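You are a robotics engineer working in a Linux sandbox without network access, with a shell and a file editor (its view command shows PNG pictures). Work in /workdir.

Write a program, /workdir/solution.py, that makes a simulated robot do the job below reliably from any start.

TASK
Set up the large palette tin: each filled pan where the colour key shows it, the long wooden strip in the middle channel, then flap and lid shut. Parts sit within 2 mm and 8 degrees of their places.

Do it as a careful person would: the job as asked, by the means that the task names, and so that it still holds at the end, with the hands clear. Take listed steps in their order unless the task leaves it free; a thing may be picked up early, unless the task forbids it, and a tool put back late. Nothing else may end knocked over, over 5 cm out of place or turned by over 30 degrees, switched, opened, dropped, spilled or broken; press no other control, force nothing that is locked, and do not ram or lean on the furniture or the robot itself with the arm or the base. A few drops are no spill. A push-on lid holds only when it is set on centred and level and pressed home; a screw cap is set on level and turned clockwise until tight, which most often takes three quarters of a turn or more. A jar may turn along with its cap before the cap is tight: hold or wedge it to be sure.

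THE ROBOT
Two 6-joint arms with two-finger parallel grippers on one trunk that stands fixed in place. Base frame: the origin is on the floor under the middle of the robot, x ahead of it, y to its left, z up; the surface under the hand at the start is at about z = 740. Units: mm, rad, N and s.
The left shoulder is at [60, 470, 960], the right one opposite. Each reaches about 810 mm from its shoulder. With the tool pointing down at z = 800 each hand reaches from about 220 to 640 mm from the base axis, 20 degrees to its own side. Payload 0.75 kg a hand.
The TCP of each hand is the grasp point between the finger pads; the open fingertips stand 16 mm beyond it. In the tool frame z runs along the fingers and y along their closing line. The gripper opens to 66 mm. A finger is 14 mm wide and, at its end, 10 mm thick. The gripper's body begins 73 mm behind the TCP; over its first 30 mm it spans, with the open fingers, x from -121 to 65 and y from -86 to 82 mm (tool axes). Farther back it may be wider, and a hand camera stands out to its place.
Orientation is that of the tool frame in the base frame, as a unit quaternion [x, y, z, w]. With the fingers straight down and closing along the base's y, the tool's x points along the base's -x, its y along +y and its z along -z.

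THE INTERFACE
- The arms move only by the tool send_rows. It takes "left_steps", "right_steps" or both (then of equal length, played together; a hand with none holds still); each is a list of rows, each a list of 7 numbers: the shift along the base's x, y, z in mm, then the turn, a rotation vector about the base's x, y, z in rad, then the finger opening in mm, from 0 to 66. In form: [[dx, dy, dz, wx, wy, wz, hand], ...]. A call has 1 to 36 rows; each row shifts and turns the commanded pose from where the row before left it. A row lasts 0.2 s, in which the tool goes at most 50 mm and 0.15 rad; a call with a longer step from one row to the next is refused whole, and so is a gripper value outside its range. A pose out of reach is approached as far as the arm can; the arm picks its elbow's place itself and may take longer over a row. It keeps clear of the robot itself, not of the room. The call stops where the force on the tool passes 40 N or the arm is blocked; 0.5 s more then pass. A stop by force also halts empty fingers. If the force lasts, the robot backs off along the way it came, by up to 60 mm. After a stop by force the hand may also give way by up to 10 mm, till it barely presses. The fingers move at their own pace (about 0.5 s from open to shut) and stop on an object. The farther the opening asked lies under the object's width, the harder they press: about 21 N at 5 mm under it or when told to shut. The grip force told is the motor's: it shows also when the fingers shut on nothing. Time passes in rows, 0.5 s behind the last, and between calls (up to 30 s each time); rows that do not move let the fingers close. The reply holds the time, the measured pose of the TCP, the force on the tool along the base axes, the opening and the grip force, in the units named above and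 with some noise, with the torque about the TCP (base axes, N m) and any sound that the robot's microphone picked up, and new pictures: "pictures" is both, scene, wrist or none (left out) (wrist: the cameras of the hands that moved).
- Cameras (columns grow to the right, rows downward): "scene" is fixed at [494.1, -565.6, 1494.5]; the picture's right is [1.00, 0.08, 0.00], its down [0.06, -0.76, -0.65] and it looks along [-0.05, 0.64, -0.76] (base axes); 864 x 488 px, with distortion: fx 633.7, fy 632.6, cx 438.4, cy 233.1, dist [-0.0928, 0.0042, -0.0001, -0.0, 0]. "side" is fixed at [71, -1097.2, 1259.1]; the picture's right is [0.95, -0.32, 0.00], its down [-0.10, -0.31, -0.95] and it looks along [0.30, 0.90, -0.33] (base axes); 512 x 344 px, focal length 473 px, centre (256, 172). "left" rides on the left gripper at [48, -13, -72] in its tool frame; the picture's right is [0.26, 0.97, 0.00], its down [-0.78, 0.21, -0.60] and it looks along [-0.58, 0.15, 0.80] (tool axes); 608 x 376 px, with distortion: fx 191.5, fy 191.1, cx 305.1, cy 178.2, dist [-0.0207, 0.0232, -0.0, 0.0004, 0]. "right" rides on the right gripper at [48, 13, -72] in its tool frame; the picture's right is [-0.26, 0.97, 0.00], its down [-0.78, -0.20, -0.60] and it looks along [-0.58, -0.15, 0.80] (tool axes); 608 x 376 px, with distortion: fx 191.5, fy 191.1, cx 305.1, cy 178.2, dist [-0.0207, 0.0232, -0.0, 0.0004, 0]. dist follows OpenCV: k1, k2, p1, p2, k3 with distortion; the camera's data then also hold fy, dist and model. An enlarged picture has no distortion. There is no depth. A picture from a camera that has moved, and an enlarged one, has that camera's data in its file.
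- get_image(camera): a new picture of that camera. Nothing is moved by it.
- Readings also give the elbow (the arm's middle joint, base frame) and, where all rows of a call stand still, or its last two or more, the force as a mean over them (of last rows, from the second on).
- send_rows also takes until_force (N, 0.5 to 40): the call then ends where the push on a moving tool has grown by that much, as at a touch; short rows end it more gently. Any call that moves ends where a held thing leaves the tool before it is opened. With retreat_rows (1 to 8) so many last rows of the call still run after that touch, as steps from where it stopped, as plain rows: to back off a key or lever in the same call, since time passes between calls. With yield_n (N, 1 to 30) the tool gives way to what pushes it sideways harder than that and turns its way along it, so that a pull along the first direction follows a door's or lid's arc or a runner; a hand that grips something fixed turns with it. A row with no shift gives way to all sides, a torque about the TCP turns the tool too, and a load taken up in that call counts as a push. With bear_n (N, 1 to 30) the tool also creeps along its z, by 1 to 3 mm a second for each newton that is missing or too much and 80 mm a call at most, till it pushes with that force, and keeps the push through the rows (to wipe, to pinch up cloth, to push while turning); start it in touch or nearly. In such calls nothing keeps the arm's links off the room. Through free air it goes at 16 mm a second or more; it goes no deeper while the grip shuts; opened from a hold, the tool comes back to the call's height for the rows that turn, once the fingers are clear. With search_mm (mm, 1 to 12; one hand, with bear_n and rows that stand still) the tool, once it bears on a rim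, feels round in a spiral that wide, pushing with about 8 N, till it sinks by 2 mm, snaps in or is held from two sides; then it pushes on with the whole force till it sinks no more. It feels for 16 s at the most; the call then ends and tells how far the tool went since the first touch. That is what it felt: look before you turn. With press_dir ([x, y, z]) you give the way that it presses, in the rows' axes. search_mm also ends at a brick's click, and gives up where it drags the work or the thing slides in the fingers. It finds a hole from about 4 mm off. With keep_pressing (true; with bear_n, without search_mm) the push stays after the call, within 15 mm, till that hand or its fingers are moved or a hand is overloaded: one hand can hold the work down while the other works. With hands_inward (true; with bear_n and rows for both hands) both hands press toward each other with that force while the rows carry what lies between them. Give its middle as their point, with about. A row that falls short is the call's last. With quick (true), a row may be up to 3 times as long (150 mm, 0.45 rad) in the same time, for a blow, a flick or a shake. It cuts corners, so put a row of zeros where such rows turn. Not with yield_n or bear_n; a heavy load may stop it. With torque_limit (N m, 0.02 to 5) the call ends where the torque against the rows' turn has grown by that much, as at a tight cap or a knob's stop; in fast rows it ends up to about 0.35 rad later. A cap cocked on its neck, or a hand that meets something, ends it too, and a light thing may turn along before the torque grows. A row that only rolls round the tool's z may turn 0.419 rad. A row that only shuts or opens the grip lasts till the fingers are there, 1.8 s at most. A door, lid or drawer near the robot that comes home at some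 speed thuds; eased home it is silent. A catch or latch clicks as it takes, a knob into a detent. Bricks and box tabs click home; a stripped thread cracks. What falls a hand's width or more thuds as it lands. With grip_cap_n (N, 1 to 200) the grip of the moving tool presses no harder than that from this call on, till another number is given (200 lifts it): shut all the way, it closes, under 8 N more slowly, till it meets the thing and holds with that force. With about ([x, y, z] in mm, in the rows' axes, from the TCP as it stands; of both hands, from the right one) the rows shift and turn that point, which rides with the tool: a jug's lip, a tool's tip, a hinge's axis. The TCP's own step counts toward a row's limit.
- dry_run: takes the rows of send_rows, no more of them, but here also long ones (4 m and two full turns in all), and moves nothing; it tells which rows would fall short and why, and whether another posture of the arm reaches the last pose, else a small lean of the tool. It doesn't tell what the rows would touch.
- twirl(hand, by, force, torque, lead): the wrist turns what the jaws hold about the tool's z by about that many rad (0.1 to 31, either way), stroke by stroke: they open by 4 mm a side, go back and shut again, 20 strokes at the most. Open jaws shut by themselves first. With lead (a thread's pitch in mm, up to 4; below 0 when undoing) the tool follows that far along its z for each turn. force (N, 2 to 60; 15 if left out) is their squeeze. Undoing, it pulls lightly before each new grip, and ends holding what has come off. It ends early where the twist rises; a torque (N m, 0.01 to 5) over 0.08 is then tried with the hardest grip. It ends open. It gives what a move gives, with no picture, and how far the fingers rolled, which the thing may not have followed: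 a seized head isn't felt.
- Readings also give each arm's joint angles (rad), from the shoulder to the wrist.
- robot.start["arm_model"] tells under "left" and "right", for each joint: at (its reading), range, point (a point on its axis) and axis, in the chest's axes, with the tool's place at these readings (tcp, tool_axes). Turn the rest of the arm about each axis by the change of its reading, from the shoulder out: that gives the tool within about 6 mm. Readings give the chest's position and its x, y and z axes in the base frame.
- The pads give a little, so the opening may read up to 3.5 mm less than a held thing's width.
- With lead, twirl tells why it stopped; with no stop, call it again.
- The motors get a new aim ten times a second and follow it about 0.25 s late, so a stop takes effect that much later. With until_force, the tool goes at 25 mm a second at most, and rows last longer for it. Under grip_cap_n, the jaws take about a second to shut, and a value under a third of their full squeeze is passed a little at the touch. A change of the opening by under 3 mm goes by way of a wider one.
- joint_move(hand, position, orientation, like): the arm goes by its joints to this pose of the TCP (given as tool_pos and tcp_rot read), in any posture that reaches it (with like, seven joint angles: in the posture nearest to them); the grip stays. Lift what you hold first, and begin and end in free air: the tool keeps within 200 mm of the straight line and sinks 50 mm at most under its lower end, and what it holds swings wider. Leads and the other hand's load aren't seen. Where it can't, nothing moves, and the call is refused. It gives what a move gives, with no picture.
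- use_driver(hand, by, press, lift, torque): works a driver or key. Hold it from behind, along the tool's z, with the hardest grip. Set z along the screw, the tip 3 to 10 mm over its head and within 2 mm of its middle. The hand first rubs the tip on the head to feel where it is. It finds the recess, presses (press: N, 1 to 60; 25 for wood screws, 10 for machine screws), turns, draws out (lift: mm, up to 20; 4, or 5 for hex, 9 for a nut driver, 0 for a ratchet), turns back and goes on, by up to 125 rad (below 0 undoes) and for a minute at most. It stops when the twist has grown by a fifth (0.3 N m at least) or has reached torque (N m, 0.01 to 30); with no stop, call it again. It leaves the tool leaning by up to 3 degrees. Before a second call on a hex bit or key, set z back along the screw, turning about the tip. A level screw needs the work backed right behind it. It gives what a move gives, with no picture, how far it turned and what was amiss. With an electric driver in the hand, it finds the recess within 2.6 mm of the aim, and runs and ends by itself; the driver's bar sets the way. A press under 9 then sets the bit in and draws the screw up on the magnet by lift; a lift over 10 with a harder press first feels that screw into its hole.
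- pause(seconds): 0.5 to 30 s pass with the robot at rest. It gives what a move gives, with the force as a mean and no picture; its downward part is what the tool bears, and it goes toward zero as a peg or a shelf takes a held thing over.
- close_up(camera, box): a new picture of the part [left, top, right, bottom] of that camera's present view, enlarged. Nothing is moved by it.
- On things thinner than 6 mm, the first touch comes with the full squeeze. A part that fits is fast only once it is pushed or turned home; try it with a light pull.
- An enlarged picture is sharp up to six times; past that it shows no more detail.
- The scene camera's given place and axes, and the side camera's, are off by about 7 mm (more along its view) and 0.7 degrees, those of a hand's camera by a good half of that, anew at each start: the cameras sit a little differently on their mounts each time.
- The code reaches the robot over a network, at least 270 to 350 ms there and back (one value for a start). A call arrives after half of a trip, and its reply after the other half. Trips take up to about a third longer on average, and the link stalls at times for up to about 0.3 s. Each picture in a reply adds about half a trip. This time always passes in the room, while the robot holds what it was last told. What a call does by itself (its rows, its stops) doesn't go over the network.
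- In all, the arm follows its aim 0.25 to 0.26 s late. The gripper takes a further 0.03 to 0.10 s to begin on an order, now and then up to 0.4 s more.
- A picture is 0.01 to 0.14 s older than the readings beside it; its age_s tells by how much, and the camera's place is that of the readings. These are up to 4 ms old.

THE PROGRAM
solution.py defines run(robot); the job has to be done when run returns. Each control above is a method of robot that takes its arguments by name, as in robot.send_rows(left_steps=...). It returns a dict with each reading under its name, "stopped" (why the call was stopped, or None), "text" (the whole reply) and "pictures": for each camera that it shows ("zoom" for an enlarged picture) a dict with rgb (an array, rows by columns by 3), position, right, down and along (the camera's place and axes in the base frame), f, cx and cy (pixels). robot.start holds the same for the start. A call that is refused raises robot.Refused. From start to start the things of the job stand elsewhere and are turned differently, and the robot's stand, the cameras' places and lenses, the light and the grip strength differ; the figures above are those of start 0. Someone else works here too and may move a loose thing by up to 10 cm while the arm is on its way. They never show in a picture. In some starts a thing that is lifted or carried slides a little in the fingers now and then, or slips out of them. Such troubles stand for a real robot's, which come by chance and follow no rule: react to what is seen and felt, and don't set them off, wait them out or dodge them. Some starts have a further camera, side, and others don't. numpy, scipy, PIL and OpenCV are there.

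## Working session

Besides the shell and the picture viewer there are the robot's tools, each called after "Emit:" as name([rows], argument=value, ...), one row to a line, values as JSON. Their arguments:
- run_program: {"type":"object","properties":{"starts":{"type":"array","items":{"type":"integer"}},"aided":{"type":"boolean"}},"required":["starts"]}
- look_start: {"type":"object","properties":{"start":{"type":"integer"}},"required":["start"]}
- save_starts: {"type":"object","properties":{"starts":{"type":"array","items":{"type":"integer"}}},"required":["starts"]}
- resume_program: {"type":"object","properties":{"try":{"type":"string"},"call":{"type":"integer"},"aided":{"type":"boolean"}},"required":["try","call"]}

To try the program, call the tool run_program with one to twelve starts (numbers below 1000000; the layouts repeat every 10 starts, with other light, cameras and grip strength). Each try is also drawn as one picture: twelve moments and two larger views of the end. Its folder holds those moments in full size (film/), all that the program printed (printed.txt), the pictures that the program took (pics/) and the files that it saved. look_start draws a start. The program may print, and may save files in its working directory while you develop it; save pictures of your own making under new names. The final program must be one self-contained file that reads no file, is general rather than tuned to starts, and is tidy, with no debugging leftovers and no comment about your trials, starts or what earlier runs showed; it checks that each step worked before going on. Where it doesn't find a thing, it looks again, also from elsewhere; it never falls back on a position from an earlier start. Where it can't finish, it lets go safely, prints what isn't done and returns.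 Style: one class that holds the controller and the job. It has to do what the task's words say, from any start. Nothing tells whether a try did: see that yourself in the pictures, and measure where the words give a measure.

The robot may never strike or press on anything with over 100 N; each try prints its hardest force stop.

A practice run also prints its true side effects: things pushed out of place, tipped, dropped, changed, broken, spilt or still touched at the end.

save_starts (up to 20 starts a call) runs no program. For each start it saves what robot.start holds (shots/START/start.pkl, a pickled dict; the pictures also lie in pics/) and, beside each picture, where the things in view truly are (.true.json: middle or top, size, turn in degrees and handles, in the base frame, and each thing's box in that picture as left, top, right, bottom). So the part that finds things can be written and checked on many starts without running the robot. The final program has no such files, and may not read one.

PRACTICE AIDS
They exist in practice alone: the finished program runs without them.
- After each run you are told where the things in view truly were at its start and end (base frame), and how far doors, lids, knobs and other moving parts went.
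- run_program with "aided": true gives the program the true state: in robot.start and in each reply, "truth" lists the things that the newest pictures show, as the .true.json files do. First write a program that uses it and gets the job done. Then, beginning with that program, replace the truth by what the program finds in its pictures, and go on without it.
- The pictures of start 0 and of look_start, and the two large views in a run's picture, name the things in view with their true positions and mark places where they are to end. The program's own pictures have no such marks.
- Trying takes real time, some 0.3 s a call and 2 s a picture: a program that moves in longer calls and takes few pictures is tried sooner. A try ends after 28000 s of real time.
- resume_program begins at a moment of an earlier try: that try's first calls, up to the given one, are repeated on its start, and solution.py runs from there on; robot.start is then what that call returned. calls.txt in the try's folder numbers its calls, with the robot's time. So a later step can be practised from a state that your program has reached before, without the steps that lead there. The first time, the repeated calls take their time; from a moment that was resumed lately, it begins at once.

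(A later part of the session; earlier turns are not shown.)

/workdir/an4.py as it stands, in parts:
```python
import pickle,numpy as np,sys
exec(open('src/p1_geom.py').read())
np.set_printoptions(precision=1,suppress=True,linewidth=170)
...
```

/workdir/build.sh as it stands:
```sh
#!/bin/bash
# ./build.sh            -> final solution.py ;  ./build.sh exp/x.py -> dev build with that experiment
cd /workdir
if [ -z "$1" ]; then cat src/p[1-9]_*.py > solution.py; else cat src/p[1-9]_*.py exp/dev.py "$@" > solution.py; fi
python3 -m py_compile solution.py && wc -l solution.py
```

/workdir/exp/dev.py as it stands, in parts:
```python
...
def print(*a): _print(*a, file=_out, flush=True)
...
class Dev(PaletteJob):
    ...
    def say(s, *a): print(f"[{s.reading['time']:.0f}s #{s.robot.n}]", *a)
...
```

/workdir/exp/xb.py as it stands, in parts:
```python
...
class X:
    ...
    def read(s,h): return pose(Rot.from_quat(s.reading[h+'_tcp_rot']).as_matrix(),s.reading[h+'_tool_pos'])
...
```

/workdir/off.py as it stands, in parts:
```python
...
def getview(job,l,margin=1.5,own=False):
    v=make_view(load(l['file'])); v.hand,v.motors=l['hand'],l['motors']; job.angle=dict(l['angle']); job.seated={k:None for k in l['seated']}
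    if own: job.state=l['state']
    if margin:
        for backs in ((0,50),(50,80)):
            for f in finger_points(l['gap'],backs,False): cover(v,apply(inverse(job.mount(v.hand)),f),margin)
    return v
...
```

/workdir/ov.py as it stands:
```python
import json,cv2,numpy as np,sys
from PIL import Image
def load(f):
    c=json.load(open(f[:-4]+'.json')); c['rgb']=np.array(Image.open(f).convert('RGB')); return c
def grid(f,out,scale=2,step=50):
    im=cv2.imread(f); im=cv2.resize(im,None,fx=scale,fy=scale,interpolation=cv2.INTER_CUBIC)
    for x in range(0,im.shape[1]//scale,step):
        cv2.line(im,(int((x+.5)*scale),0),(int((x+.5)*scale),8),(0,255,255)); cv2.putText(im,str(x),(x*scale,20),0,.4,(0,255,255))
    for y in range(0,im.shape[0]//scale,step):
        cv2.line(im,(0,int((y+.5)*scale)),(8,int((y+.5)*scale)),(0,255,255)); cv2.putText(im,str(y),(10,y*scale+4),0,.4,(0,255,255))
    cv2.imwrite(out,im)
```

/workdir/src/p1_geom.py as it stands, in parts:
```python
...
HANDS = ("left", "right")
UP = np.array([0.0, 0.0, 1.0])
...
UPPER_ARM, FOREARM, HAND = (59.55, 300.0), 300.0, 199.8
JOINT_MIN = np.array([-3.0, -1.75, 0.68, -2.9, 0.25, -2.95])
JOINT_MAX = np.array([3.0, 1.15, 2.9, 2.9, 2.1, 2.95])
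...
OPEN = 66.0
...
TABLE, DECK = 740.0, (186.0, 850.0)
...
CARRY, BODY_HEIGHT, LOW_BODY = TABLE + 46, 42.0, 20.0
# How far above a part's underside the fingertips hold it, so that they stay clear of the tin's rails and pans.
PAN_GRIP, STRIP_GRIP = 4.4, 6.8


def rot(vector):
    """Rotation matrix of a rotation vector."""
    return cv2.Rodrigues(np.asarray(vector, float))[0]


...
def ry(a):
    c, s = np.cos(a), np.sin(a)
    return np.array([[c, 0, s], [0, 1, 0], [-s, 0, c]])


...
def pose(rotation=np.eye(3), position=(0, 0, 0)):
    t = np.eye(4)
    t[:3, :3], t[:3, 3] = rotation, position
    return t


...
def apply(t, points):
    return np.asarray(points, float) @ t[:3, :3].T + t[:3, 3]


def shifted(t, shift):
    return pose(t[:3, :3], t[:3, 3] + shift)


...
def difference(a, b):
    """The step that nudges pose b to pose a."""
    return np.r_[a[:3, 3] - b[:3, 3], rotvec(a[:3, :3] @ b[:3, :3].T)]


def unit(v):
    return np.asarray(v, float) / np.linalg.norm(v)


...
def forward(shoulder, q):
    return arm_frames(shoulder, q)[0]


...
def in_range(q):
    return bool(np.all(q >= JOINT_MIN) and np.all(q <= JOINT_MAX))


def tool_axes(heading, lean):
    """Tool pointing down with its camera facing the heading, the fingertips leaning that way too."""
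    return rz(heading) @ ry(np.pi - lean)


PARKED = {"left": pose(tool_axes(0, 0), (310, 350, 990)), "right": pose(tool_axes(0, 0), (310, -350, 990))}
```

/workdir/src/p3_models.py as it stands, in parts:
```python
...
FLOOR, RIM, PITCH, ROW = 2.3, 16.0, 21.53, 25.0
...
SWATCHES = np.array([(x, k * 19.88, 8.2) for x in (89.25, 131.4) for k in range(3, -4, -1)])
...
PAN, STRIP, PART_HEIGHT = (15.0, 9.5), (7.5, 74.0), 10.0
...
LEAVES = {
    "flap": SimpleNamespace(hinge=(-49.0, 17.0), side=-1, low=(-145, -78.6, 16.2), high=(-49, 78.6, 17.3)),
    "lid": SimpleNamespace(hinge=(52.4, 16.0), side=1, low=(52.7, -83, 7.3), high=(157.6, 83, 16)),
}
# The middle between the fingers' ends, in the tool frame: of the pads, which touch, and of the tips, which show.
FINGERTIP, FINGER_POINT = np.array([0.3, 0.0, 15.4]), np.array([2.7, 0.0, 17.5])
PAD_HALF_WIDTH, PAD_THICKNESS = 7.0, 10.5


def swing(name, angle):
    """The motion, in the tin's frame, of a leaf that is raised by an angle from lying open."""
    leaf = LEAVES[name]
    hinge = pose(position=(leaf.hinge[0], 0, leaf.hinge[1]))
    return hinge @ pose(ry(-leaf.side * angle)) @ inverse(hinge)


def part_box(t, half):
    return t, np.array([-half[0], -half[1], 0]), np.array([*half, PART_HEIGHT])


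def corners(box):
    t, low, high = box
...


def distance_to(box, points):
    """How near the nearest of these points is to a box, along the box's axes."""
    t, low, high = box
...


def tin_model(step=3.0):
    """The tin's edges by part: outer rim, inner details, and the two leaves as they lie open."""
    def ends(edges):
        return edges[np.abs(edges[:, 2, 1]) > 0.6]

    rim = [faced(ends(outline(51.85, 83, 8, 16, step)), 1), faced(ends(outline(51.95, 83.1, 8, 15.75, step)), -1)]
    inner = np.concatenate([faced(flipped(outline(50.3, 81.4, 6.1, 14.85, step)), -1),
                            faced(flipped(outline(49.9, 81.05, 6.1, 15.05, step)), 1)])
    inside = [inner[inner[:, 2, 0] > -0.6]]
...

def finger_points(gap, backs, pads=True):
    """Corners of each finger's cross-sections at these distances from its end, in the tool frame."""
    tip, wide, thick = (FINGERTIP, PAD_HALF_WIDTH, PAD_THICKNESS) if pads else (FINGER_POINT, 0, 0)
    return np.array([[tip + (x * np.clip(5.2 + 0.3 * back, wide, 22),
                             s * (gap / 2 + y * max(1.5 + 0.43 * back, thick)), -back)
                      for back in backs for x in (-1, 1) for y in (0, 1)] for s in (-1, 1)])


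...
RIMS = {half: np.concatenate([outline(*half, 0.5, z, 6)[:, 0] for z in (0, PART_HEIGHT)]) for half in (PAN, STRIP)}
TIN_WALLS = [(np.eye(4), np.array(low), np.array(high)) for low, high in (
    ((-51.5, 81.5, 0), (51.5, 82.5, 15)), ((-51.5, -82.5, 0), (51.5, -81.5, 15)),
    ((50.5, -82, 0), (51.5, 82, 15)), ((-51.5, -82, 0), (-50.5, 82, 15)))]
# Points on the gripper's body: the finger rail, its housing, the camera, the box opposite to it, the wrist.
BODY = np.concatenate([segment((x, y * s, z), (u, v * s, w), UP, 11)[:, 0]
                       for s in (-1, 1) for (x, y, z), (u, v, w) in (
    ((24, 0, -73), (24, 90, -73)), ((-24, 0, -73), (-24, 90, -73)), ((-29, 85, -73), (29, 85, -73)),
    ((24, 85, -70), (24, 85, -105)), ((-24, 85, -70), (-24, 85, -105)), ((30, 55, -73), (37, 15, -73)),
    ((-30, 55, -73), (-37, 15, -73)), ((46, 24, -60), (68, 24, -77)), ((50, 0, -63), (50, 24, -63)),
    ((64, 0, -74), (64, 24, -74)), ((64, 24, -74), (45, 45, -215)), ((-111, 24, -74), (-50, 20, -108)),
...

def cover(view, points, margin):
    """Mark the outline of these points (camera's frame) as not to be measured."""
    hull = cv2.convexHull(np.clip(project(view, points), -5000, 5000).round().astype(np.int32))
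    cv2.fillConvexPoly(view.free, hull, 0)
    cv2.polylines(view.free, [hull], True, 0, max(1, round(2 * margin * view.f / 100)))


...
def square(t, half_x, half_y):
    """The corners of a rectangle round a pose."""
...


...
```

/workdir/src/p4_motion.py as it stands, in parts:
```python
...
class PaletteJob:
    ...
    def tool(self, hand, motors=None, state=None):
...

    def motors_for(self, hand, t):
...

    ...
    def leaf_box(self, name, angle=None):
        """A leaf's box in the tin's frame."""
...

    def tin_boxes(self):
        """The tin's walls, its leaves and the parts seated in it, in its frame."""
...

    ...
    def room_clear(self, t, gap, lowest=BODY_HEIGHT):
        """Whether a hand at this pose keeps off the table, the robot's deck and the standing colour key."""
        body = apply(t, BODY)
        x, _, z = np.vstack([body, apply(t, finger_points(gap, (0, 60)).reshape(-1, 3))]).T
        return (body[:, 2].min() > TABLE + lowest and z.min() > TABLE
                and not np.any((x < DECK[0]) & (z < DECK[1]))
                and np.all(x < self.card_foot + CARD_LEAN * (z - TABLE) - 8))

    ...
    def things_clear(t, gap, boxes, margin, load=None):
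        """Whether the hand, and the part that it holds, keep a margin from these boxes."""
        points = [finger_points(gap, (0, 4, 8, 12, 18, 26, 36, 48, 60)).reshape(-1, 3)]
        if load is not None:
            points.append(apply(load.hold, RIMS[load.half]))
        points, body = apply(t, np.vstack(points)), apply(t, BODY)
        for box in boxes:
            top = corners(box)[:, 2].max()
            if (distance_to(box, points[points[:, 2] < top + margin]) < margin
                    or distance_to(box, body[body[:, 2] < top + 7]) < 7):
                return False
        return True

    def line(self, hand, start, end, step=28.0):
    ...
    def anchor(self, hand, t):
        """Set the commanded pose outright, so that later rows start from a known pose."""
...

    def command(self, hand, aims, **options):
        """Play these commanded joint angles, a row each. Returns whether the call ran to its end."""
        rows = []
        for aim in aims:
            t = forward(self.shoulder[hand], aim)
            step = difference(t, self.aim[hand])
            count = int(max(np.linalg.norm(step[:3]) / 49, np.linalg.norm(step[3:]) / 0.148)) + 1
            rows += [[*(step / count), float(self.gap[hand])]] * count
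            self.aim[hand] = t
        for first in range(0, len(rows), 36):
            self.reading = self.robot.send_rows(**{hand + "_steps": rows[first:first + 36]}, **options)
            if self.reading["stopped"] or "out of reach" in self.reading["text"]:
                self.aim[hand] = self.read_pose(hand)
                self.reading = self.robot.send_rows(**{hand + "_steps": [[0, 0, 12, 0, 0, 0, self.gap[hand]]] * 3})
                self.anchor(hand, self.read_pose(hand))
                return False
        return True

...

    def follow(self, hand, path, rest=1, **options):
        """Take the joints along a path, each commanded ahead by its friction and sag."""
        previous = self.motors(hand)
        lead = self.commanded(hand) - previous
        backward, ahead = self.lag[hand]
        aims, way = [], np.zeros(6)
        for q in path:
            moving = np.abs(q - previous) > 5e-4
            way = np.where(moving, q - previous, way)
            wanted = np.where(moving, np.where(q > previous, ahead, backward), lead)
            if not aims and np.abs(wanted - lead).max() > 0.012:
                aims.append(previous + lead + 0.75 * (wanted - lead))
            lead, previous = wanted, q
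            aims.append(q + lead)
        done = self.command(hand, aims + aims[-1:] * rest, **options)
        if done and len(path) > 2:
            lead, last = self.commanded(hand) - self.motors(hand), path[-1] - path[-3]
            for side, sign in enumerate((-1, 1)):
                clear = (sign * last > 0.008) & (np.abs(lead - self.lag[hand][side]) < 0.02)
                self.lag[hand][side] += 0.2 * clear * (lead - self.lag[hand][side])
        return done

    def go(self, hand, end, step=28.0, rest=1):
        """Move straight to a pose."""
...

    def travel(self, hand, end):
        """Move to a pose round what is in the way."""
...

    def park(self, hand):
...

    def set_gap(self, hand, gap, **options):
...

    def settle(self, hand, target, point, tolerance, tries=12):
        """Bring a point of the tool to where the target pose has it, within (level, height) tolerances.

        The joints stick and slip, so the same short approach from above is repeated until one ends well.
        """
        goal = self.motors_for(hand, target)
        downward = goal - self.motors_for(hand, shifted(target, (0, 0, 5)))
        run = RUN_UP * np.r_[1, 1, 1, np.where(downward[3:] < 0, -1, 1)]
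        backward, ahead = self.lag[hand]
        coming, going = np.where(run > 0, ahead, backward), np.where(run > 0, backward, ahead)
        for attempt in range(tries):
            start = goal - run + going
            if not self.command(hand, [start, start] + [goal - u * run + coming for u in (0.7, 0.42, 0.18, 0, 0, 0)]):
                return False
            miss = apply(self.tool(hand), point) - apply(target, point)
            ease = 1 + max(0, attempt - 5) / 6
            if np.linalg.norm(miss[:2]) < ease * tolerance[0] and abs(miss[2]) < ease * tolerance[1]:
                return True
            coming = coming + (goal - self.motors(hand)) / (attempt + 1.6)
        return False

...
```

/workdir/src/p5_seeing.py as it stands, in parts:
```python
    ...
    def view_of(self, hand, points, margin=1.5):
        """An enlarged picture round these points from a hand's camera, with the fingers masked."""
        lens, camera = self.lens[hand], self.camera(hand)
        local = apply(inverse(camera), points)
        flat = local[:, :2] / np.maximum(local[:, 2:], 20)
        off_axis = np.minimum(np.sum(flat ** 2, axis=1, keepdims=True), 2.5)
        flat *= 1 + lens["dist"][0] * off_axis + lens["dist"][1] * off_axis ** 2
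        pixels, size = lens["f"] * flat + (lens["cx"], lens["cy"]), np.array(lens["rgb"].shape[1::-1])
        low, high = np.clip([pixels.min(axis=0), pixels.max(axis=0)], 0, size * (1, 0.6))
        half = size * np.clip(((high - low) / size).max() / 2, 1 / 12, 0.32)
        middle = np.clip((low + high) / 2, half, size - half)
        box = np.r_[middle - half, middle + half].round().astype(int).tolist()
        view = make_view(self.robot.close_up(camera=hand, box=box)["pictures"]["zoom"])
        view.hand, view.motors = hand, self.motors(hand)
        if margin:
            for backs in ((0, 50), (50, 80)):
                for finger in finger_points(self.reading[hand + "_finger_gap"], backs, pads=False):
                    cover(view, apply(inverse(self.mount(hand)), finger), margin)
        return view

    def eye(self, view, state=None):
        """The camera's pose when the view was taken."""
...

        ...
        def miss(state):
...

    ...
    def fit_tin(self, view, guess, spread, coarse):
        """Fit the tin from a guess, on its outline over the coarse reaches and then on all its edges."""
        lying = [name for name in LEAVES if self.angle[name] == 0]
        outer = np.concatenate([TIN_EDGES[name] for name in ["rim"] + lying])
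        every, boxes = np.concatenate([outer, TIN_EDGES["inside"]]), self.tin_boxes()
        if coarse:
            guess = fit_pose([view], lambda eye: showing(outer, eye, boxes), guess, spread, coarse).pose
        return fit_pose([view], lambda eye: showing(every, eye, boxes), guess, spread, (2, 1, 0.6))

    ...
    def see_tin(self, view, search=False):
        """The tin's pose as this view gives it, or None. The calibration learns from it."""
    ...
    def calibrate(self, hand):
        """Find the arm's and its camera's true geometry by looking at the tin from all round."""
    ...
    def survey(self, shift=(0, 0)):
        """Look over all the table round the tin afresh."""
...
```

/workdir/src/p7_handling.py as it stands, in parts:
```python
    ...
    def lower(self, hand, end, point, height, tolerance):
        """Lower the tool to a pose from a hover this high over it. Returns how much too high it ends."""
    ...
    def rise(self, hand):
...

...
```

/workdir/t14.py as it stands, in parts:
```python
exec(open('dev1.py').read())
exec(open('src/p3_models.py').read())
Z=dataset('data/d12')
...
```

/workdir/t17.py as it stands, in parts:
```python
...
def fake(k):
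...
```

```bash
cd /workdir && cp -r src src_v1 && python3 - <<'E'
import re
def sub(f,a,b):
    s=open(f).read(); assert s.count(a)==1,(f,a,s.count(a)); open(f,'w').write(s.replace(a,b))
sub('src/p3_models.py','''def tin_model(step=3.0):''','''def separation(these, those):
    """How far the nearest of these boxes is from those, along the best parting axis; below zero they overlap."""
    def stacked(boxes):
        t, low, high = (np.array(column, float) for column in zip(*boxes))
        axes = t[:, :3, :3].transpose(0, 2, 1)
        return t[:, :3, 3] + np.einsum("ni,nij->nj", (low + high) / 2, axes), axes, (high - low) / 2

    (a, a_axes, a_half), (b, b_axes, b_half) = stacked(these), stacked(those)
    rough = (np.abs(a[:, None] - b) - np.einsum("ni,nij->nj", a_half, np.abs(a_axes))[:, None]
             - np.einsum("ni,nij->nj", b_half, np.abs(b_axes))).max(axis=2)
    i, j = np.nonzero(rough <= max(rough.min(), 12))
    crossed = np.cross(a_axes[i, :, None], b_axes[j, None]).reshape(-1, 9, 3)
    ways = np.concatenate([a_axes[i], b_axes[j], crossed / (np.linalg.norm(crossed, axis=2, keepdims=True) + 1e-6)], 1)
    spans = np.concatenate([a_axes[i] * a_half[i, :, None], b_axes[j] * b_half[j, :, None]], axis=1)
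    gaps = np.abs(np.einsum("nki,ni->nk", ways, a[i] - b[j])) - np.abs(ways @ spans.transpose(0, 2, 1)).sum(axis=2)
    return gaps.max(axis=1).min()


def tin_model(step=3.0):''')
sub('src/p3_models.py','''def finger_points(gap, backs, pads=True):
    """Corners of each finger's cross-sections at these distances from its end, in the tool frame."""
    tip, wide, thick = (FINGERTIP, PAD_HALF_WIDTH, PAD_THICKNESS) if pads else (FINGER_POINT, 0, 0)
    return np.array([[tip + (x * np.clip(5.2 + 0.3 * back, wide, 22),
                             s * (gap / 2 + y * max(1.5 + 0.43 * back, thick)), -back)
                      for back in backs for x in (-1, 1) for y in (0, 1)] for s in (-1, 1)])
''','''def finger_points(gap, backs):
    """Corners of each finger's cross-sections at these distances from its end, in the tool frame."""
    return np.array([[FINGER_POINT + (x * min(5.2 + 0.3 * back, 22), s * (gap / 2 + y * (1.5 + 0.43 * back)), -back)
                      for back in backs for x in (-1, 1) for y in (0, 1)] for s in (-1, 1)])


def finger_boxes(t, gap):
    """The room that the fingers take up, with the tool at this pose."""
    return [(t, FINGERTIP + (-wide, gap / 2 if s > 0 else -gap / 2 - thick, -back),
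             FINGERTIP + (wide, gap / 2 + thick if s > 0 else -gap / 2, -front))
            for front, back, wide, thick in FINGER_SECTIONS for s in (-1, 1)]
''')
sub('src/p3_models.py','''PAD_HALF_WIDTH, PAD_THICKNESS = 7.0, 10.5
''','''PAD_HALF_WIDTH, PAD_THICKNESS = 7.0, 10.3
# A finger's sections: from and to how far behind its end, half its width and its thickness there.
FINGER_SECTIONS = ((0, 18, PAD_HALF_WIDTH, PAD_THICKNESS), (18, 36, 14, 16), (36, 60, 22, 26))
''')
sub('src/p3_models.py','''TIN_WALLS = [(np.eye(4), np.array(low), np.array(high)) for low, high in (
    ((-51.5, 81.5, 0), (51.5, 82.5, 15)), ((-51.5, -82.5, 0), (51.5, -81.5, 15)),
    ((50.5, -82, 0), (51.5, 82, 15)), ((-51.5, -82, 0), (-50.5, 82, 15)))]
''','''TIN_WALLS = [(np.eye(4), np.array(low), np.array(high)) for low, high in (
    ((-52, 81, 0), (52, 83, RIM)), ((-52, -83, 0), (52, -81, RIM)),
    ((50, -83, 0), (52, 83, RIM)), ((-52, -83, 0), (-50, 83, RIM)))]
''')
sub('src/p5_seeing.py','''finger_points(self.reading[hand + "_finger_gap"], backs, pads=False)''','''finger_points(self.reading[hand + "_finger_gap"], backs)''')
sub('off.py','''finger_points(l['gap'],backs,False)''','''finger_points(l['gap'],backs)''')
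E
grep -n "hidden(\|showing(" src/*.py
```

```text
src/p2_edges.py:62:def showing(edges, eye, boxes=()):
src/p2_edges.py:65:    return edges[~hidden(edges[:, 0], eye, boxes)]
src/p2_edges.py:74:def hidden(points, eye, boxes):
src/p5_seeing.py:107:            guess = fit_pose([view], lambda eye: showing(outer, eye, boxes), guess, spread, coarse).pose
src/p5_seeing.py:108:        return fit_pose([view], lambda eye: showing(every, eye, boxes), guess, spread, (2, 1, 0.6))
src/p5_seeing.py:199:            return fit_pose([view], lambda eye: showing(STRIP_EDGES, eye, boxes), guess, spread, reaches, "warm")
src/p5_seeing.py:201:        return fit_pose([view], lambda eye: showing(edges, eye, boxes), guess, spread, reaches)
```

```bash
cd /workdir && python3 - <<'E'
def sub(f,a,b):
    s=open(f).read(); assert s.count(a)==1,(f,a,s.count(a)); open(f,'w').write(s.replace(a,b))
sub('src/p3_models.py','''# Points on the gripper's body''','''TIN_BODY = (np.eye(4), np.array([-52, -83, 0]), np.array([52, 83, RIM]))
# Points on the gripper's body''')
sub('src/p5_seeing.py','''        every, boxes = np.concatenate([outer, TIN_EDGES["inside"]]), self.tin_boxes()
''','''        every = np.concatenate([outer, TIN_EDGES["inside"]])
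        boxes = [(t, low + 0.5, high - (0.5, 0.5, 1)) for t, low, high in TIN_WALLS] + self.tin_boxes()[4:]
''')
sub('src/p1_geom.py','''JOINT_MIN = np.array([-3.0, -1.75, 0.68,''','''JOINT_MIN = np.array([-3.0, -1.75, 0.55,''')
sub('src/p1_geom.py','''# How far above a part's underside the fingertips hold it, so that they stay clear of the tin's rails and pans.
PAN_GRIP, STRIP_GRIP = 4.4, 6.8
''','''# How far down a part's sides the pads reach when it is to go into the tin, and when it is just moved.
SHALLOW, DEEP = 3.8, 7.0
''')
sub('src/p4_motion.py','''        x, _, z = np.vstack([body, apply(t, finger_points(gap, (0, 60)).reshape(-1, 3))]).T
        return (body[:, 2].min() > TABLE + lowest and z.min() > TABLE
                and not''','''        x, _, z = np.vstack([body, apply(t, finger_points(gap, (0, 60)).reshape(-1, 3))]).T
        return (body[:, 2].min() > TABLE + lowest
                and not''')
sub('src/p4_motion.py','''        points = [finger_points(gap, (0, 4, 8, 12, 18, 26, 36, 48, 60)).reshape(-1, 3)]
        if load is not None:
            points.append(apply(load.hold, RIMS[load.half]))
        points, body = apply(t, np.vstack(points)), apply(t, BODY)
        for box in boxes:
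            top = corners(box)[:, 2].max()
            if (distance_to(box, points[points[:, 2] < top + margin]) < margin
                    or distance_to(box, body[body[:, 2] < top + 7]) < 7):
                return False
        return True
''','''        moving = finger_boxes(t, gap) + ([part_box(t @ load.hold, load.half)] if load else [])
        return not boxes or (separation(moving, boxes) >= margin and body_clear(t, boxes))
''')
sub('src/p3_models.py','''def cover(view, points, margin):''','''def body_clear(t, boxes):
    """Whether the gripper's body, with the tool at this pose, keeps off those of the boxes that stand up."""
    body = apply(t, BODY)
    return all(distance_to(box, body) > 7 for box in boxes if abs(box[0][2, 2]) < 0.95)


def cover(view, points, margin):''')
sub('src/p4_motion.py','''    def command(self, hand, aims, **options):
        """Play these commanded joint angles, a row each. Returns whether the call ran to its end."""
        rows = []
        for aim in aims:
            t = forward(self.shoulder[hand], aim)
''','''    def command(self, hand, aims, gaps=(), **options):
        """Play these commanded joint angles (and gaps), a row each. Returns whether the call ran to its end."""
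        rows = []
        for index, aim in enumerate(aims):
            self.gap[hand] = gaps[index] if index < len(gaps) else self.gap[hand]
            t = forward(self.shoulder[hand], aim)
''')
sub('src/p4_motion.py','''    def settle(self, hand, target, point, tolerance, tries=12):
        """Bring a point of the tool to where the target pose has it, within (level, height) tolerances.
''','''    def settle(self, hand, target, points, tolerance, tries=14):
        """Bring points of the tool to where the target pose has them, within (level, height) tolerances.
''')
sub('src/p4_motion.py','''            miss = apply(self.tool(hand), point) - apply(target, point)
            ease = 1 + max(0, attempt - 5) / 6
            if np.linalg.norm(miss[:2]) < ease * tolerance[0] and abs(miss[2]) < ease * tolerance[1]:
                return True
''','''            miss = np.atleast_2d(apply(self.tool(hand), points) - apply(target, points))
            ease = 1 + max(0, attempt - 5) / 6
            if np.all(np.c_[np.hypot(*miss.T[:2]), np.abs(miss[:, 2])] < ease * np.array(tolerance)):
                return True
''')
E
cat > src/p8_leaves.py <<'E'

    # ---- The flap and the lid ---------------------------------------------------------------------

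    def leaf_path(self, name, hand, steps):
        """Tool poses and gaps for these steps (leaf's angle, pose in the tin's frame, gap), and their cost.

        The cost is infinite if the arm can't follow them or the hand would touch anything but the leaf.
        """
        tin, other = self.tin(), "lid" if name == "flap" else "flap"
        fixed = [(tin @ t, low, high) for t, low, high in (TIN_BODY, self.leaf_box(other))]
        fixed += [part_box(thing.pose, thing.half) for thing in self.loose]
        path, cost = [], 0
        for angle, local, gap in steps:
            t, (turned, low, high) = tin @ local, self.leaf_box(name, angle)
            q = self.motors_for(hand, t)
            if not (in_range(q) and (not path or np.abs(q - path[-1][0]).max() < 0.6)
                    and self.room_clear(t, gap, LOW_BODY + 8) and self.things_clear(t, gap, fixed, 0.5)
                    and body_clear(t, [(tin @ turned, low, high)])):
                return path, np.inf
            path.append((q, gap))
            cost = max(cost, self.awkwardness(q) + 2 * (not self.room_clear(t, gap)))
        return path, cost
E
cat >> src/p3_models.py <<'E'


def straddle(name, way, angle, depth, slack):
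    """The tool's pose in the tin's frame, and its gap, with a finger on either side of a leaf's side edge."""
    leaf, turned = LEAVES[name], swing(name, angle)
    outward = leaf.side * swing(name, np.pi / 2 + way.roll * (angle - np.pi / 2))[:3, 0]
    along = way.flip * unit(outward - way.axis * (outward @ way.axis))
    axes = np.c_[along, np.cross(way.axis, along), way.axis]
    edge = np.array([leaf.hinge[0] + leaf.side * way.radius, way.side * leaf.high[1], 0])
    x, y, z = np.meshgrid(np.arange(-30, 31, 2), -way.side * np.arange(40), (leaf.low[2], leaf.high[2]))
    slab = (apply(turned, edge + np.c_[x.ravel(), y.ravel(), z.ravel()])
            - apply(turned, edge + (0, 0, leaf.low[2] if angle < np.pi / 2 else leaf.high[2])))
    origin = apply(turned, edge + (0, 0, leaf.low[2] if angle < np.pi / 2 else leaf.high[2]))
    x, y, z = (slab @ axes).T
    between = y[(z < depth + 2) & (np.abs(x) < PAD_HALF_WIDTH + 2 + 0.3 * (depth - z))]
    gap = min(OPEN, 4 * np.ceil((np.ptp(between) + 2 * slack) / 4))
    below = (axes[2, 1] < 0)
    middle = between.max() + slack - gap / 2 if below else between.min() - slack + gap / 2
    return pose(axes, origin + axes @ ((0, middle, depth) - FINGERTIP)), gap
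E
```

```text
(no output)
```

```bash
cd /workdir && python3 - <<'E'
s=open('src/p3_models.py').read()
s=s[:s.index('def straddle(')]+'''def straddle(name, way, angle, depth):
    """The tool's pose in the tin's frame, and its gap, with a leaf's side edge lying on the lower finger."""
    leaf, turned = LEAVES[name], swing(name, angle)
    outward = leaf.side * swing(name, np.pi / 2 + way.roll * (angle - np.pi / 2))[:3, 0]
    along = way.flip * unit(outward - way.axis * (outward @ way.axis))
    axes = np.c_[along, np.cross(way.axis, along), way.axis]
    under, over = (leaf.low[2], leaf.high[2])[::1 if angle < np.pi / 2 else -1]
    edge = apply(turned, (leaf.hinge[0] + leaf.side * way.radius, way.side * leaf.high[1], under))
    slab = np.dstack(np.meshgrid(np.arange(-30, 31, 2), -way.side * np.arange(40), (0, over - under)))
    x, y, z = (slab.reshape(40, 31, 3, 2).swapaxes(2, 3).reshape(-1, 3) @ turned[:3, :3].T @ axes).T
    upward = np.sign(axes[2, 1]) or 1
    between = upward * y[(z < depth) & (np.abs(x) < PAD_HALF_WIDTH + 0.3 * np.maximum(depth - z - 6, 0))]
    gap = min(OPEN, 4 * np.ceil(np.ptp(between) / 4) + 8)
    return pose(axes, edge + axes @ ((0, upward * (between.min() + gap / 2), depth) - FINGERTIP)), gap


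def pinch(way, angle, tilt):
    """The tool's pose in the tin's frame with the lid's side wall between the pads, tilted about the hinge."""
    leaf = LEAVES["lid"]
    axes = rot((-way.side * way.lean, 0, 0)) @ ry(angle - tilt) @ tool_axes(way.heading, 0)
    lowest = SWATCHES[0, 2] + 1.5 + PAD_HALF_WIDTH * abs(axes[2, 0])
    tip = (leaf.hinge[0] + way.radius, way.side * (leaf.high[1] - 0.7), lowest)
    return swing("lid", angle) @ pose(axes, tip - axes @ FINGERTIP)
'''
s=s.replace('''    slab = np.dstack(np.meshgrid(np.arange(-30, 31, 2), -way.side * np.arange(40), (0, over - under)))
    x, y, z = (slab.reshape(40, 31, 3, 2).swapaxes(2, 3).reshape(-1, 3) @ turned[:3, :3].T @ axes).T
''','''    slab = np.stack(np.meshgrid(np.arange(-30, 31, 2), -way.side * np.arange(40), (0, over - under)), axis=-1)
    x, y, z = (slab.reshape(-1, 3) @ turned[:3, :3].T @ axes).T
''')
open('src/p3_models.py','w').write(s)
E
cat > src/p8_leaves.py <<'E'

    # ---- The flap and the lid ---------------------------------------------------------------------

    def leaf_plan(self, name, hand, steps):
        """A hand's way through these steps (leaf's angle, pose in the tin's frame, gap), with its cost.

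        None if the arm can't follow them, or if the hand would touch anything but the leaf.
        """
        tin, other = self.tin(), "lid" if name == "flap" else "flap"
        fixed = [(tin @ t, low, high) for t, low, high in (TIN_BODY, self.leaf_box(other))]
        fixed += [part_box(thing.pose, thing.half) for thing in self.loose]
        path = np.array([self.motors_for(hand, tin @ local) for _, local, _ in steps])
        if not in_range(path) or np.abs(np.diff(path, axis=0)).max() > 0.7:
            return None
        cost = max(awkwardness(q) for q in path)
        for angle, local, gap in steps:
            t, (turned, low, high) = tin @ local, self.leaf_box(name, angle)
            if not (self.room_clear(t, gap, LOW_BODY + 8) and self.things_clear(t, gap, fixed, 0.5)
                    and body_clear(t, [(tin @ turned, low, high)])):
                return None
        low = not all(self.room_clear(tin @ local, gap) for _, local, gap in steps)
        return SimpleNamespace(hand=hand, steps=steps, cost=cost + 1.5 * low)

    def best_leaf_plan(self, name, ways, steps_of):
        """The plainest plan among these ways to handle a leaf."""
        best = None
        for way in sorted(ways, key=lambda way: way.cost):
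            if best is not None and way.cost >= best.cost:
                break
            hand = HANDS[int(apply(self.tin(), (LEAVES[name].side * 110, way.side * 200, 0))[1] < 0)]
            plan = self.leaf_plan(name, hand, steps_of(way))
            if plan is not None and (best is None or plan.cost + way.cost < best.cost):
                best, plan.cost, plan.way = plan, plan.cost + way.cost, way
        return best

    def straddling(self, name, start, end):
        """The plan to swing a leaf from one angle to another between the open fingers."""
        def steps_of(way):
            steps = []
            for angle in np.linspace(start, end, round(abs(end - start) / 0.1) + 1):
                for depth in (13, 10.5, 8, 6, 4.5):
                    t, gap = straddle(name, way, angle, depth)
                    fingers = finger_boxes(t, gap)
                    if (min(corners(box)[:, 2].min() for box in fingers[:2]) > 1.2
                            and separation(fingers, [TIN_BODY]) > 1.5):
                        steps.append((angle, t, gap))
                        break
            return steps

        ways = [SimpleNamespace(side=side, radius=radius, flip=flip, roll=roll,
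                                axis=unit((np.tan(skew), -side * np.sin(lean), -np.cos(lean))),
                                cost=abs(radius - 70) / 40 + 2 * (1 - roll) + 2 * abs(skew) + 4 * abs(lean - 0.62))
                for side, radius, flip, roll, skew, lean in product(
                    (1, -1), (70, 82, 56, 42), (1, -1), (1, 0.7), (0, 0.2, -0.2, 0.4, -0.4), (0.62, 0.52, 0.75))]
        return self.best_leaf_plan(name, ways, steps_of)

    def pinching(self):
        """The plan to raise the lid by its side wall, for it lies too low to get a finger under it."""
        def steps_of(way):
            return [(u * UPRIGHT, pinch(way, u * UPRIGHT, way.first + u * (way.last - way.first)), 16)
                    for u in np.linspace(0, 1, 18)]

        ways = [SimpleNamespace(side=side, radius=radius, heading=heading, first=first, last=last, lean=lean,
                                cost=abs(radius - 80) / 40 + 2 * abs(first - 0.1) + 2 * abs(last - 1.15) + 5 * lean)
                for side, radius, heading, first, last, lean in product(
                    (1, -1), (80, 62, 45), (0, np.pi), (0.1, 0.3, 0.5), (1.15, 0.95, 0.8), (0, 0.15, 0.3))]
        return self.best_leaf_plan("lid", ways, steps_of)
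E
python3 - <<'E'
def sub(f,a,b):
    s=open(f).read(); assert s.count(a)==1,(f,a,s.count(a)); open(f,'w').write(s.replace(a,b))
sub('/workdir/src/p1_geom.py','''def tool_axes(heading, lean):''','''def awkwardness(q):
    """How near an arm is to being stretched, or its wrist to its limits."""
    return 3 * max(0, 1.0 - q[2]) + max(0, abs(q[5]) - 2.5) + max(0, 0.6 - q[4])


def tool_axes(heading, lean):''')
sub('/workdir/src/p3_models.py','''# The middle between the fingers' ends''','''# The angle at which a leaf stands by itself.
UPRIGHT = np.radians(96)
# The middle between the fingers' ends''')
E
cat > t18.py <<'E'
exec(open('t17.py').read().split("if __name__")[0])
def sh(p):
    if p is None: return 'None'
    return f"{p.hand} c{p.cost:.2f} n{len(p.steps)} {np.degrees(p.steps[0][0]):.0f}..{np.degrees(p.steps[-1][0]):.0f} "+' '.join(f'{k}={np.round(v,2)}' for k,v in vars(p.way).items() if k!='cost')
for k in range(10):
    job=fake(k); t0=time.time()
    job.loose=[t for t in job.loose if t.half==STRIP or distance_to((job.tin(),np.array([-160,-95,-5]),np.array([-40,95,20])),t.pose[None,:3,3])<0]
    print(k,'up  ',sh(job.straddling('flap',0,UPRIGHT)),f'{time.time()-t0:.1f}s'); t0=time.time()
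    job.loose=[]
    print('  flap',sh(job.straddling('flap',0,np.pi)),f'{time.time()-t0:.1f}s'); t0=time.time()
    job.angle['flap']=np.pi
    print('  pin ',sh(job.pinching()),f'{time.time()-t0:.1f}s'); t0=time.time()
    p=job.straddling('lid',UPRIGHT,np.pi); print('  lid ',sh(p),f'{time.time()-t0:.1f}s')
    if k==0: print([(round(np.degrees(a)),g) for a,t,g in p.steps])
E
python3 t18.py
```

```text
0 up   left c0.58 n18 0..96 side=1 radius=70 flip=1 roll=1 axis=[ 0.   -0.5  -0.87] 0.3s
  flap left c0.90 n30 0..168 side=1 radius=70 flip=-1 roll=1 axis=[ 0.   -0.5  -0.87] 1.7s
  pin  right c0.42 n18 0..96 side=-1 radius=80 heading=0 first=0.3 last=1.15 lean=0 0.0s
  lid  left c0.00 n14 96..169 side=1 radius=70 flip=1 roll=1 axis=[ 0.   -0.58 -0.81] 0.0s
[(96, np.float64(20.0)), (102, np.float64(24.0)), (107, np.float64(24.0)), (113, np.float64(28.0)), (118, np.float64(28.0)), (124, np.float64(32.0)), (130, np.float64(32.0)), (135, np.float64(36.0)), (141, np.float64(36.0)), (146, np.float64(40.0)), (152, np.float64(40.0)), (158, np.float64(44.0)), (163, np.float64(44.0)), (169, np.float64(36.0))]
1 up   right c0.61 n18 0..96 side=-1 radius=70 flip=1 roll=1 axis=[ 0.    0.5  -0.87] 0.3s
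  flap left c0.97 n30 0..168 side=1 radius=70 flip=-1 roll=1 axis=[ 0.   -0.5  -0.87] 1.7s
  pin  right c0.53 n18 0..96 side=-1 radius=80 heading=0 first=0.3 last=1.15 lean=0 0.0s
  lid  left c0.00 n14 96..169 side=1 radius=70 flip=1 roll=1 axis=[ 0.   -0.58 -0.81] 0.0s
2 up   left c0.51 n18 0..96 side=1 radius=70 flip=1 roll=1 axis=[ 0.   -0.5  -0.87] 0.3s
  flap right c0.64 n30 0..168 side=-1 radius=70 flip=1 roll=1 axis=[ 0.    0.5  -0.87] 0.8s
  pin  right c0.28 n18 0..96 side=-1 radius=80 heading=0 first=0.1 last=1.15 lean=0 0.0s
  lid  right c0.00 n14 96..169 side=-1 radius=70 flip=1 roll=1 axis=[ 0.    0.58 -0.81] 0.1s
3 up   left c0.48 n18 0..96 side=1 radius=70 flip=1 roll=1 axis=[ 0.   -0.5  -0.87] 0.2s
  flap right c0.83 n30 0..168 side=-1 radius=70 flip=1 roll=1 axis=[ 0.    0.5  -0.87] 1.9s
  pin  right c0.52 n18 0..96 side=-1 radius=80 heading=0 first=0.3 last=1.15 lean=0 0.1s
  lid  right c0.00 n14 96..169 side=-1 radius=70 flip=1 roll=1 axis=[ 0.    0.58 -0.81] 0.0s
4 up   left c0.59 n18 0..96 side=1 radius=70 flip=1 roll=1 axis=[ 0.   -0.5  -0.87] 0.3s
  flap left c1.21 n30 0..168 side=1 radius=70 flip=-1 roll=1 axis=[-0.2  -0.49 -0.85] 3.0s
  pin  right c0.41 n18 0..96 side=-1 radius=80 heading=0 first=0.3 last=1.15 lean=0 0.0s
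  lid  right c0.00 n14 96..169 side=-1 radius=70 flip=1 roll=1 axis=[ 0.    0.58 -0.81] 0.1s
5 up   left c0.52 n18 0..96 side=1 radius=70 flip=1 roll=1 axis=[ 0.   -0.5  -0.87] 0.4s
  flap right c1.52 n30 0..168 side=-1 radius=70 flip=-1 roll=0.7 axis=[ 0.    0.5  -0.87] 7.1s
  pin  right c0.80 n18 0..96 side=-1 radius=80 heading=0 first=0.5 last=1.15 lean=0 0.1s
  lid  left c0.00 n14 96..169 side=1 radius=70 flip=1 roll=1 axis=[ 0.   -0.58 -0.81] 0.0s
6 up   left c0.84 n18 0..96 side=1 radius=56 flip=1 roll=1 axis=[ 0.   -0.5  -0.87] 1.1s
  flap right c0.76 n30 0..168 side=-1 radius=70 flip=-1 roll=1 axis=[ 0.    0.5  -0.87] 1.5s
  pin  left c0.72 n18 0..96 side=1 radius=80 heading=0 first=0.3 last=1.15 lean=0 0.1s
  lid  left c0.00 n14 96..169 side=1 radius=70 flip=1 roll=1 axis=[ 0.   -0.58 -0.81] 0.0s
7 up   left c0.62 n18 0..96 side=1 radius=70 flip=1 roll=1 axis=[ 0.   -0.5  -0.87] 0.4s
  flap left c1.59 n30 0..168 side=1 radius=70 flip=-1 roll=0.7 axis=[ 0.   -0.5  -0.87] 9.1s
  pin  left c0.80 n18 0..96 side=1 radius=80 heading=0 first=0.5 last=1.15 lean=0 0.2s
  lid  right c0.01 n14 96..169 side=-1 radius=70 flip=1 roll=1 axis=[ 0.    0.58 -0.81] 0.1s
8 up   left c0.40 n18 0..96 side=-1 radius=70 flip=1 roll=1 axis=[ 0.    0.5  -0.87] 0.2s
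  flap left c1.66 n30 0..168 side=-1 radius=70 flip=1 roll=0.7 axis=[ 0.    0.5  -0.87] 10.3s
  pin  right c2.63 n18 0..96 side=-1 radius=80 heading=0 first=0.1 last=0.8 lean=0.15 0.5s
  lid  right c0.00 n14 96..169 side=-1 radius=70 flip=-1 roll=1 axis=[ 0.    0.58 -0.81] 0.0s
9 up   left c0.60 n18 0..96 side=1 radius=70 flip=1 roll=1 axis=[ 0.   -0.5  -0.87] 0.5s
  flap left c1.24 n30 0..168 side=1 radius=70 flip=-1 roll=1 axis=[-0.2  -0.49 -0.85] 5.9s
  pin  right c0.32 n18 0..96 side=-1 radius=80 heading=0 first=0.1 last=1.15 lean=0 0.0s
  lid  left c0.00 n14 96..169 side=1 radius=70 flip=1 roll=1 axis=[ 0.   -0.58 -0.81] 0.1s
```

```bash
cd /workdir && python3 - <<'E'
def sub(f,a,b):
    s=open(f).read(); assert s.count(a)==1,(f,a,s.count(a)); open(f,'w').write(s.replace(a,b))
sub('src/p4_motion.py','''    def follow(self, hand, path, rest=1, **options):''','''    def follow(self, hand, path, rest=1, gaps=()):''')
sub('src/p4_motion.py','''        done = self.command(hand, aims + aims[-1:] * rest, **options)
''','''        done = self.command(hand, aims + aims[-1:] * rest, [self.gap[hand]] * (len(aims) - len(path)) + list(gaps))
''')
sub('src/p8_leaves.py','''            hand = HANDS[int(apply(self.tin(), (LEAVES[name].side * 110, way.side * 200, 0))[1] < 0)]
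            plan = self.leaf_plan(name, hand, steps_of(way))
            if plan is not None and (best is None or plan.cost + way.cost < best.cost):
                best, plan.cost, plan.way = plan, plan.cost + way.cost, way
''','''            steps = steps_of(way)
            for plan in filter(None, (self.leaf_plan(name, hand, steps) for hand in HANDS)):
                if best is None or plan.cost + way.cost < best.cost:
                    best, plan.cost, plan.way = plan, plan.cost + way.cost, way
''')
E
cat >> src/p8_leaves.py <<'E'

    def glance(self, hand):
        """Refresh the tin's place from where the hand is."""
        return self.see_tin(self.view_of(hand, square(self.tool(hand) @ pose(position=FINGERTIP), 90, 110)))

    def play(self, plan, gaps=True):
        """Take the hand through a plan's steps."""
        tin = self.tin()
        path = [self.motors_for(plan.hand, tin @ local) for _, local, _ in plan.steps]
        return self.follow(plan.hand, path, 3, [gap for _, _, gap in plan.steps] if gaps else ())

    def swing_leaf(self, name, end):
        """Swing a leaf to an angle between the open fingers."""
        plan = self.straddling(name, self.angle[name], end)
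        hand, (start, first, gap), last = plan.hand, plan.steps[0], plan.steps[-1][1]
        outward, back = np.array([0, 14 * plan.way.side, 0]), pose(position=(0, 0, -45))
        if start == 0:
            self.gap[hand] = gap
            self.travel(hand, self.tin() @ shifted(first, outward + 36 * UP))
            self.glance(hand)
            self.lower(hand, self.tin() @ shifted(first, outward), FINGERTIP, 10, (1.5, 1.5))
            self.go(hand, self.tin() @ first, step=3)
        else:
            self.gap[hand] = 56
            self.travel(hand, self.tin() @ first @ back)
            self.glance(hand)
            self.go(hand, self.tin() @ first, step=8)
        self.play(plan)
        self.angle[name] = end
        if end == UPRIGHT:
            self.set_gap(hand, 44)
            self.go(hand, self.tin() @ last @ back, step=8)
        else:
            self.go(hand, self.tin() @ shifted(last, outward - (end > 0) * 6 * UP), step=1.5)
            self.rise(hand)
        return hand

    def raise_lid(self):
        """Stand the lid up."""
        plan = self.pinching()
        hand, first, last = plan.hand, plan.steps[0][1], plan.steps[-1][1]
        self.gap[hand] = 16
        self.travel(hand, self.tin() @ shifted(first, 30 * UP))
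        self.glance(hand)
        self.lower(hand, self.tin() @ first, FINGERTIP, 11, (1.5, 1.5))
        self.set_gap(hand, 0, grip_cap_n=8)
        self.play(plan, gaps=False)
        self.set_gap(hand, 20, grip_cap_n=200)
        self.angle["lid"] = UPRIGHT
        self.go(hand, self.tin() @ last @ pose(position=(0, 0, -35)), step=6)
        return hand
E
cat > exp/y5.py <<'E'


class DEV(Dev):
    def shot(s, tag):
        r = s.robot.close_up(camera='scene', box=[280, 130, 600, 380]); s.say(tag, [(t['name'], t.get('now'), t['centre']) for t in r.get('truth') or [] if 'tin' in t['name']])
    def play(s, plan, gaps=True):
        s.say('plan', plan.hand, vars(plan.way), 'at', difference(s.tool(plan.hand), s.tin() @ plan.steps[0][1])[:3], s.reading[plan.hand + '_finger_gap']); s.shot('before')
        n = len(plan.steps)
        for part in (plan.steps[:4], plan.steps[4:n // 2], plan.steps[n // 2:]):
            super().play(SimpleNamespace(hand=plan.hand, steps=part), gaps)
            s.say('at', difference(s.tool(plan.hand), s.tin() @ part[-1][1])[:3], s.reading[plan.hand + '_finger_gap'], s.reading[plan.hand + '_ft_force']); s.shot(f'{np.degrees(part[-1][0]):.0f}')
    def experiment(s):
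        for h in HANDS: s.anchor(h, PARKED[h])
        for h in HANDS: s.calibrate(h)
        s.survey()
        h = s.swing_leaf('flap', np.pi); s.shot('flap shut'); s.glance(h)
        h = s.raise_lid(); s.robot.pause(seconds=3); s.shot('lid up'); s.glance(h)
        h = s.swing_leaf('lid', np.pi); s.shot('lid shut'); s.glance(h)
        s.park(h); s.shot('end')
E
./build.sh exp/y5.py; grep -n "def assign" -A8 src/p5_seeing.py | head -3
```

```text
1506 solution.py
267:    def assign(self):
268-        """Give each known pan the open place whose colour on the key suits it."""
269-        pans = [thing for thing in self.loose + list(self.held.values()) if thing and thing.half == PAN]
```

Emit:
run_program(starts=[0], aided=true)

```text
start 0: the program ran to its end; ended at 212 s after 100 calls; force stops 0; side effects: none; picture: runs/019_start0/film.png
truly, at the start (base frame, mm): large palette tin middle [434.0, -51.0, 748.0], turned -89.0 degrees; filled pan middle [250.0, 48.0, 745.0], turned 48.0 degrees; filled pan middle [331.0, -127.0, 745.0], turned 157.0 degrees; filled pan middle [441.0, 114.0, 745.0], turned -149.0 degrees; filled pan middle [284.0, -80.0, 745.0], turned 42.0 degrees; filled pan middle [522.0, -162.0, 745.0], turned -85.0 degrees; filled pan middle [285.0, -204.0, 745.0], turned 85.0 degrees; filled pan middle [269.0, 125.0, 745.0], turned -70.0 degrees; filled pan middle [323.0, 79.0, 745.0], turned -160.0 degrees; filled pan middle [460.0, -169.0, 745.0], turned -65.0 degrees; filled pan middle [433.0, -227.0, 745.0], turned 94.0 degrees; filled pan middle [580.0, -189.0, 745.0], turned 66.0 degrees; filled pan middle [380.0, -179.0, 745.0], turned -61.0 degrees; filled pan middle [563.0, 106.0, 745.0], turned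 106.0 degrees; long wooden strip middle [444.0, 67.0, 745.0], turned 3.0 degrees; large tin flap middle [337.0, -54.0, 757.0], turned to 180.0 degrees (shut 0.0, open 180.0)
truly, at the end (base frame, mm): large palette tin middle [389.0, -50.0, 748.0], turned -90.0 degrees; filled pan middle [250.0, 48.0, 745.0], turned 48.0 degrees; filled pan middle [324.0, -127.0, 745.0], turned 167.0 degrees; filled pan middle [441.0, 114.0, 745.0], turned -149.0 degrees; filled pan middle [284.0, -80.0, 745.0], turned 42.0 degrees; filled pan middle [522.0, -162.0, 745.0], turned -85.0 degrees; filled pan middle [285.0, -204.0, 745.0], turned 85.0 degrees; filled pan middle [305.0, -4.0, 745.0], turned -85.0 degrees; filled pan middle [269.0, 125.0, 745.0], turned -70.0 degrees; filled pan middle [323.0, 79.0, 745.0], turned -160.0 degrees; filled pan middle [460.0, -169.0, 745.0], turned -65.0 degrees; filled pan middle [433.0, -227.0, 745.0], turned 94.0 degrees; filled pan middle [580.0, -189.0, 745.0], turned 66.0 degrees; filled pan middle [380.0, -179.0, 745.0], turned -61.0 degrees; filled pan middle [563.0, 106.0, 745.0], turned 106.0 degrees; long wooden strip middle [444.0, 67.0, 745.0], turned 3.0 degrees
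truly, parts that move: large tin flap turns from 0 (shut) to 180 (open) degrees: 180 at the start, -0 to 180 on the way, -0 at the end; large tin lid turns from 0 (shut) to 180 (open) degrees: 180 at the start, 171 to 180 on the way, 180 at the end
```

```bash
cd /workdir && cat runs/019_start0/dev.txt; grep -n "scene" runs/019_start0/calls.txt | head -30; ls runs/019_start0/pics | tail -32 | tr '\n' ' '
```

```text
[124s #52] plan left {'side': 1, 'radius': 70, 'flip': -1, 'roll': 1, 'axis': array([ 0. , -0.5, -0.9]), 'cost': 0.3999999999999999} at [ 1.1 -0.3  0.4] 32.4
[124s #53] before [('large palette tin', None, [434.0, -51.0, 748.0]), ('large tin flap', 180.0, [337.0, -54.0, 757.0])]
[127s #54] at [ 0.4 -1.8  3.2] 36.2 [0.0, -0.8, -6.2]
[127s #55] 17 [('large palette tin', None, [434.0, -53.0, 748.0]), ('large tin flap', 163.5, [339.0, -58.0, 771.0])]
[132s #56] at [ 0.6  0.2 -0.7] 15.6 [-5.1, 5.7, 0.4]
[132s #57] 81 [('large palette tin', None, [436.0, -57.0, 748.0])]
  ~ call 58 ['heard: thud']
[138s #58] at [ 0.1  0.6 -1.3] 27.9 [1.6, -0.5, 2.2]
[138s #59] 168 [('large palette tin', None, [436.0, -60.0, 748.0])]
[145s #63] flap shut [('large palette tin', None, [436.0, -60.0, 748.0])]
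[164s #71] plan right {'side': -1, 'radius': 80, 'heading': 0, 'first': 0.3, 'last': 1.15, 'lean': 0, 'cost': 0.39999999999999997} at [-1.7 -0.7 -2. ] 1.7
[164s #72] before [('large palette tin', None, [440.0, -51.0, 749.0]), ('large tin lid', 180.0, [546.0, -49.0, 749.0])]
[166s #73] at [-1.7 -1.7 -7.4] 1.6 [9.6, 6.8, -5.7]
[166s #74] 17 [('large palette tin', None, [440.0, -51.0, 752.0]), ('large tin lid', 176.7, [546.0, -50.0, 763.0])]
[169s #75] at [-1.2 -0.6 -3.8] 1.6 [7.5, 8.0, -5.3]
[169s #76] 45 [('large palette tin', None, [430.0, -51.0, 761.0])]
[173s #77] at [2.  0.4 1.5] 1.7 [1.5, 0.2, 1.6]
[173s #78] 96 [('large palette tin', None, [388.0, -50.0, 763.0])]
[178s #82] lid up [('large palette tin', None, [389.0, -50.0, 748.0]), ('large tin flap', -0.0, [388.0, -50.0, 757.0])]
[190s #86] plan right {'side': -1, 'radius': 70, 'flip': 1, 'roll': 1, 'axis': array([ 0. ,  0.6, -0.8]), 'cost': 0.0} at [-0.3 -1.7 -0.4] 55.5
[190s #87] before [('large palette tin', None, [389.0, -50.0, 748.0])]
[194s #88] at [0.5 0.2 0.1] 27.7 [8.2, 5.6, -3.8]
[194s #89] 113 [('large palette tin', None, [389.0, -50.0, 748.0])]
[196s #90] at [ 0.5 -0.7  0.6] 32.1 [7.8, 4.3, -3.8]
[196s #91] 130 [('large palette tin', None, [389.0, -50.0, 748.0])]
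[199s #92] at [2.9 0.4 3.5] 36.2 [4.6, 4.0, -3.8]
[199s #93] 169 [('large palette tin', None, [389.0, -50.0, 748.0])]
[207s #97] lid shut [('large palette tin', None, [389.0, -50.0, 748.0])]
[211s #100] end [('large palette tin', None, [389.0, -50.0, 748.0])]
082_zoom.json 082_zoom.png 086_zoom.json 086_zoom.png 092_zoom.json 092_zoom.png 094_zoom.json 094_zoom.png 097_zoom.json 097_zoom.png 099_zoom.json 099_zoom.png 104_zoom.json 104_zoom.png 105_zoom.json 105_zoom.png 107_zoom.json 107_zoom.png 109_zoom.json 109_zoom.png 112_zoom.json 112_zoom.png 114_zoom.json 114_zoom.png 116_zoom.json 116_zoom.png 121_zoom.json 121_zoom.png 122_zoom.json 122_zoom.png 124_zoom.json 124_zoom.png 
```

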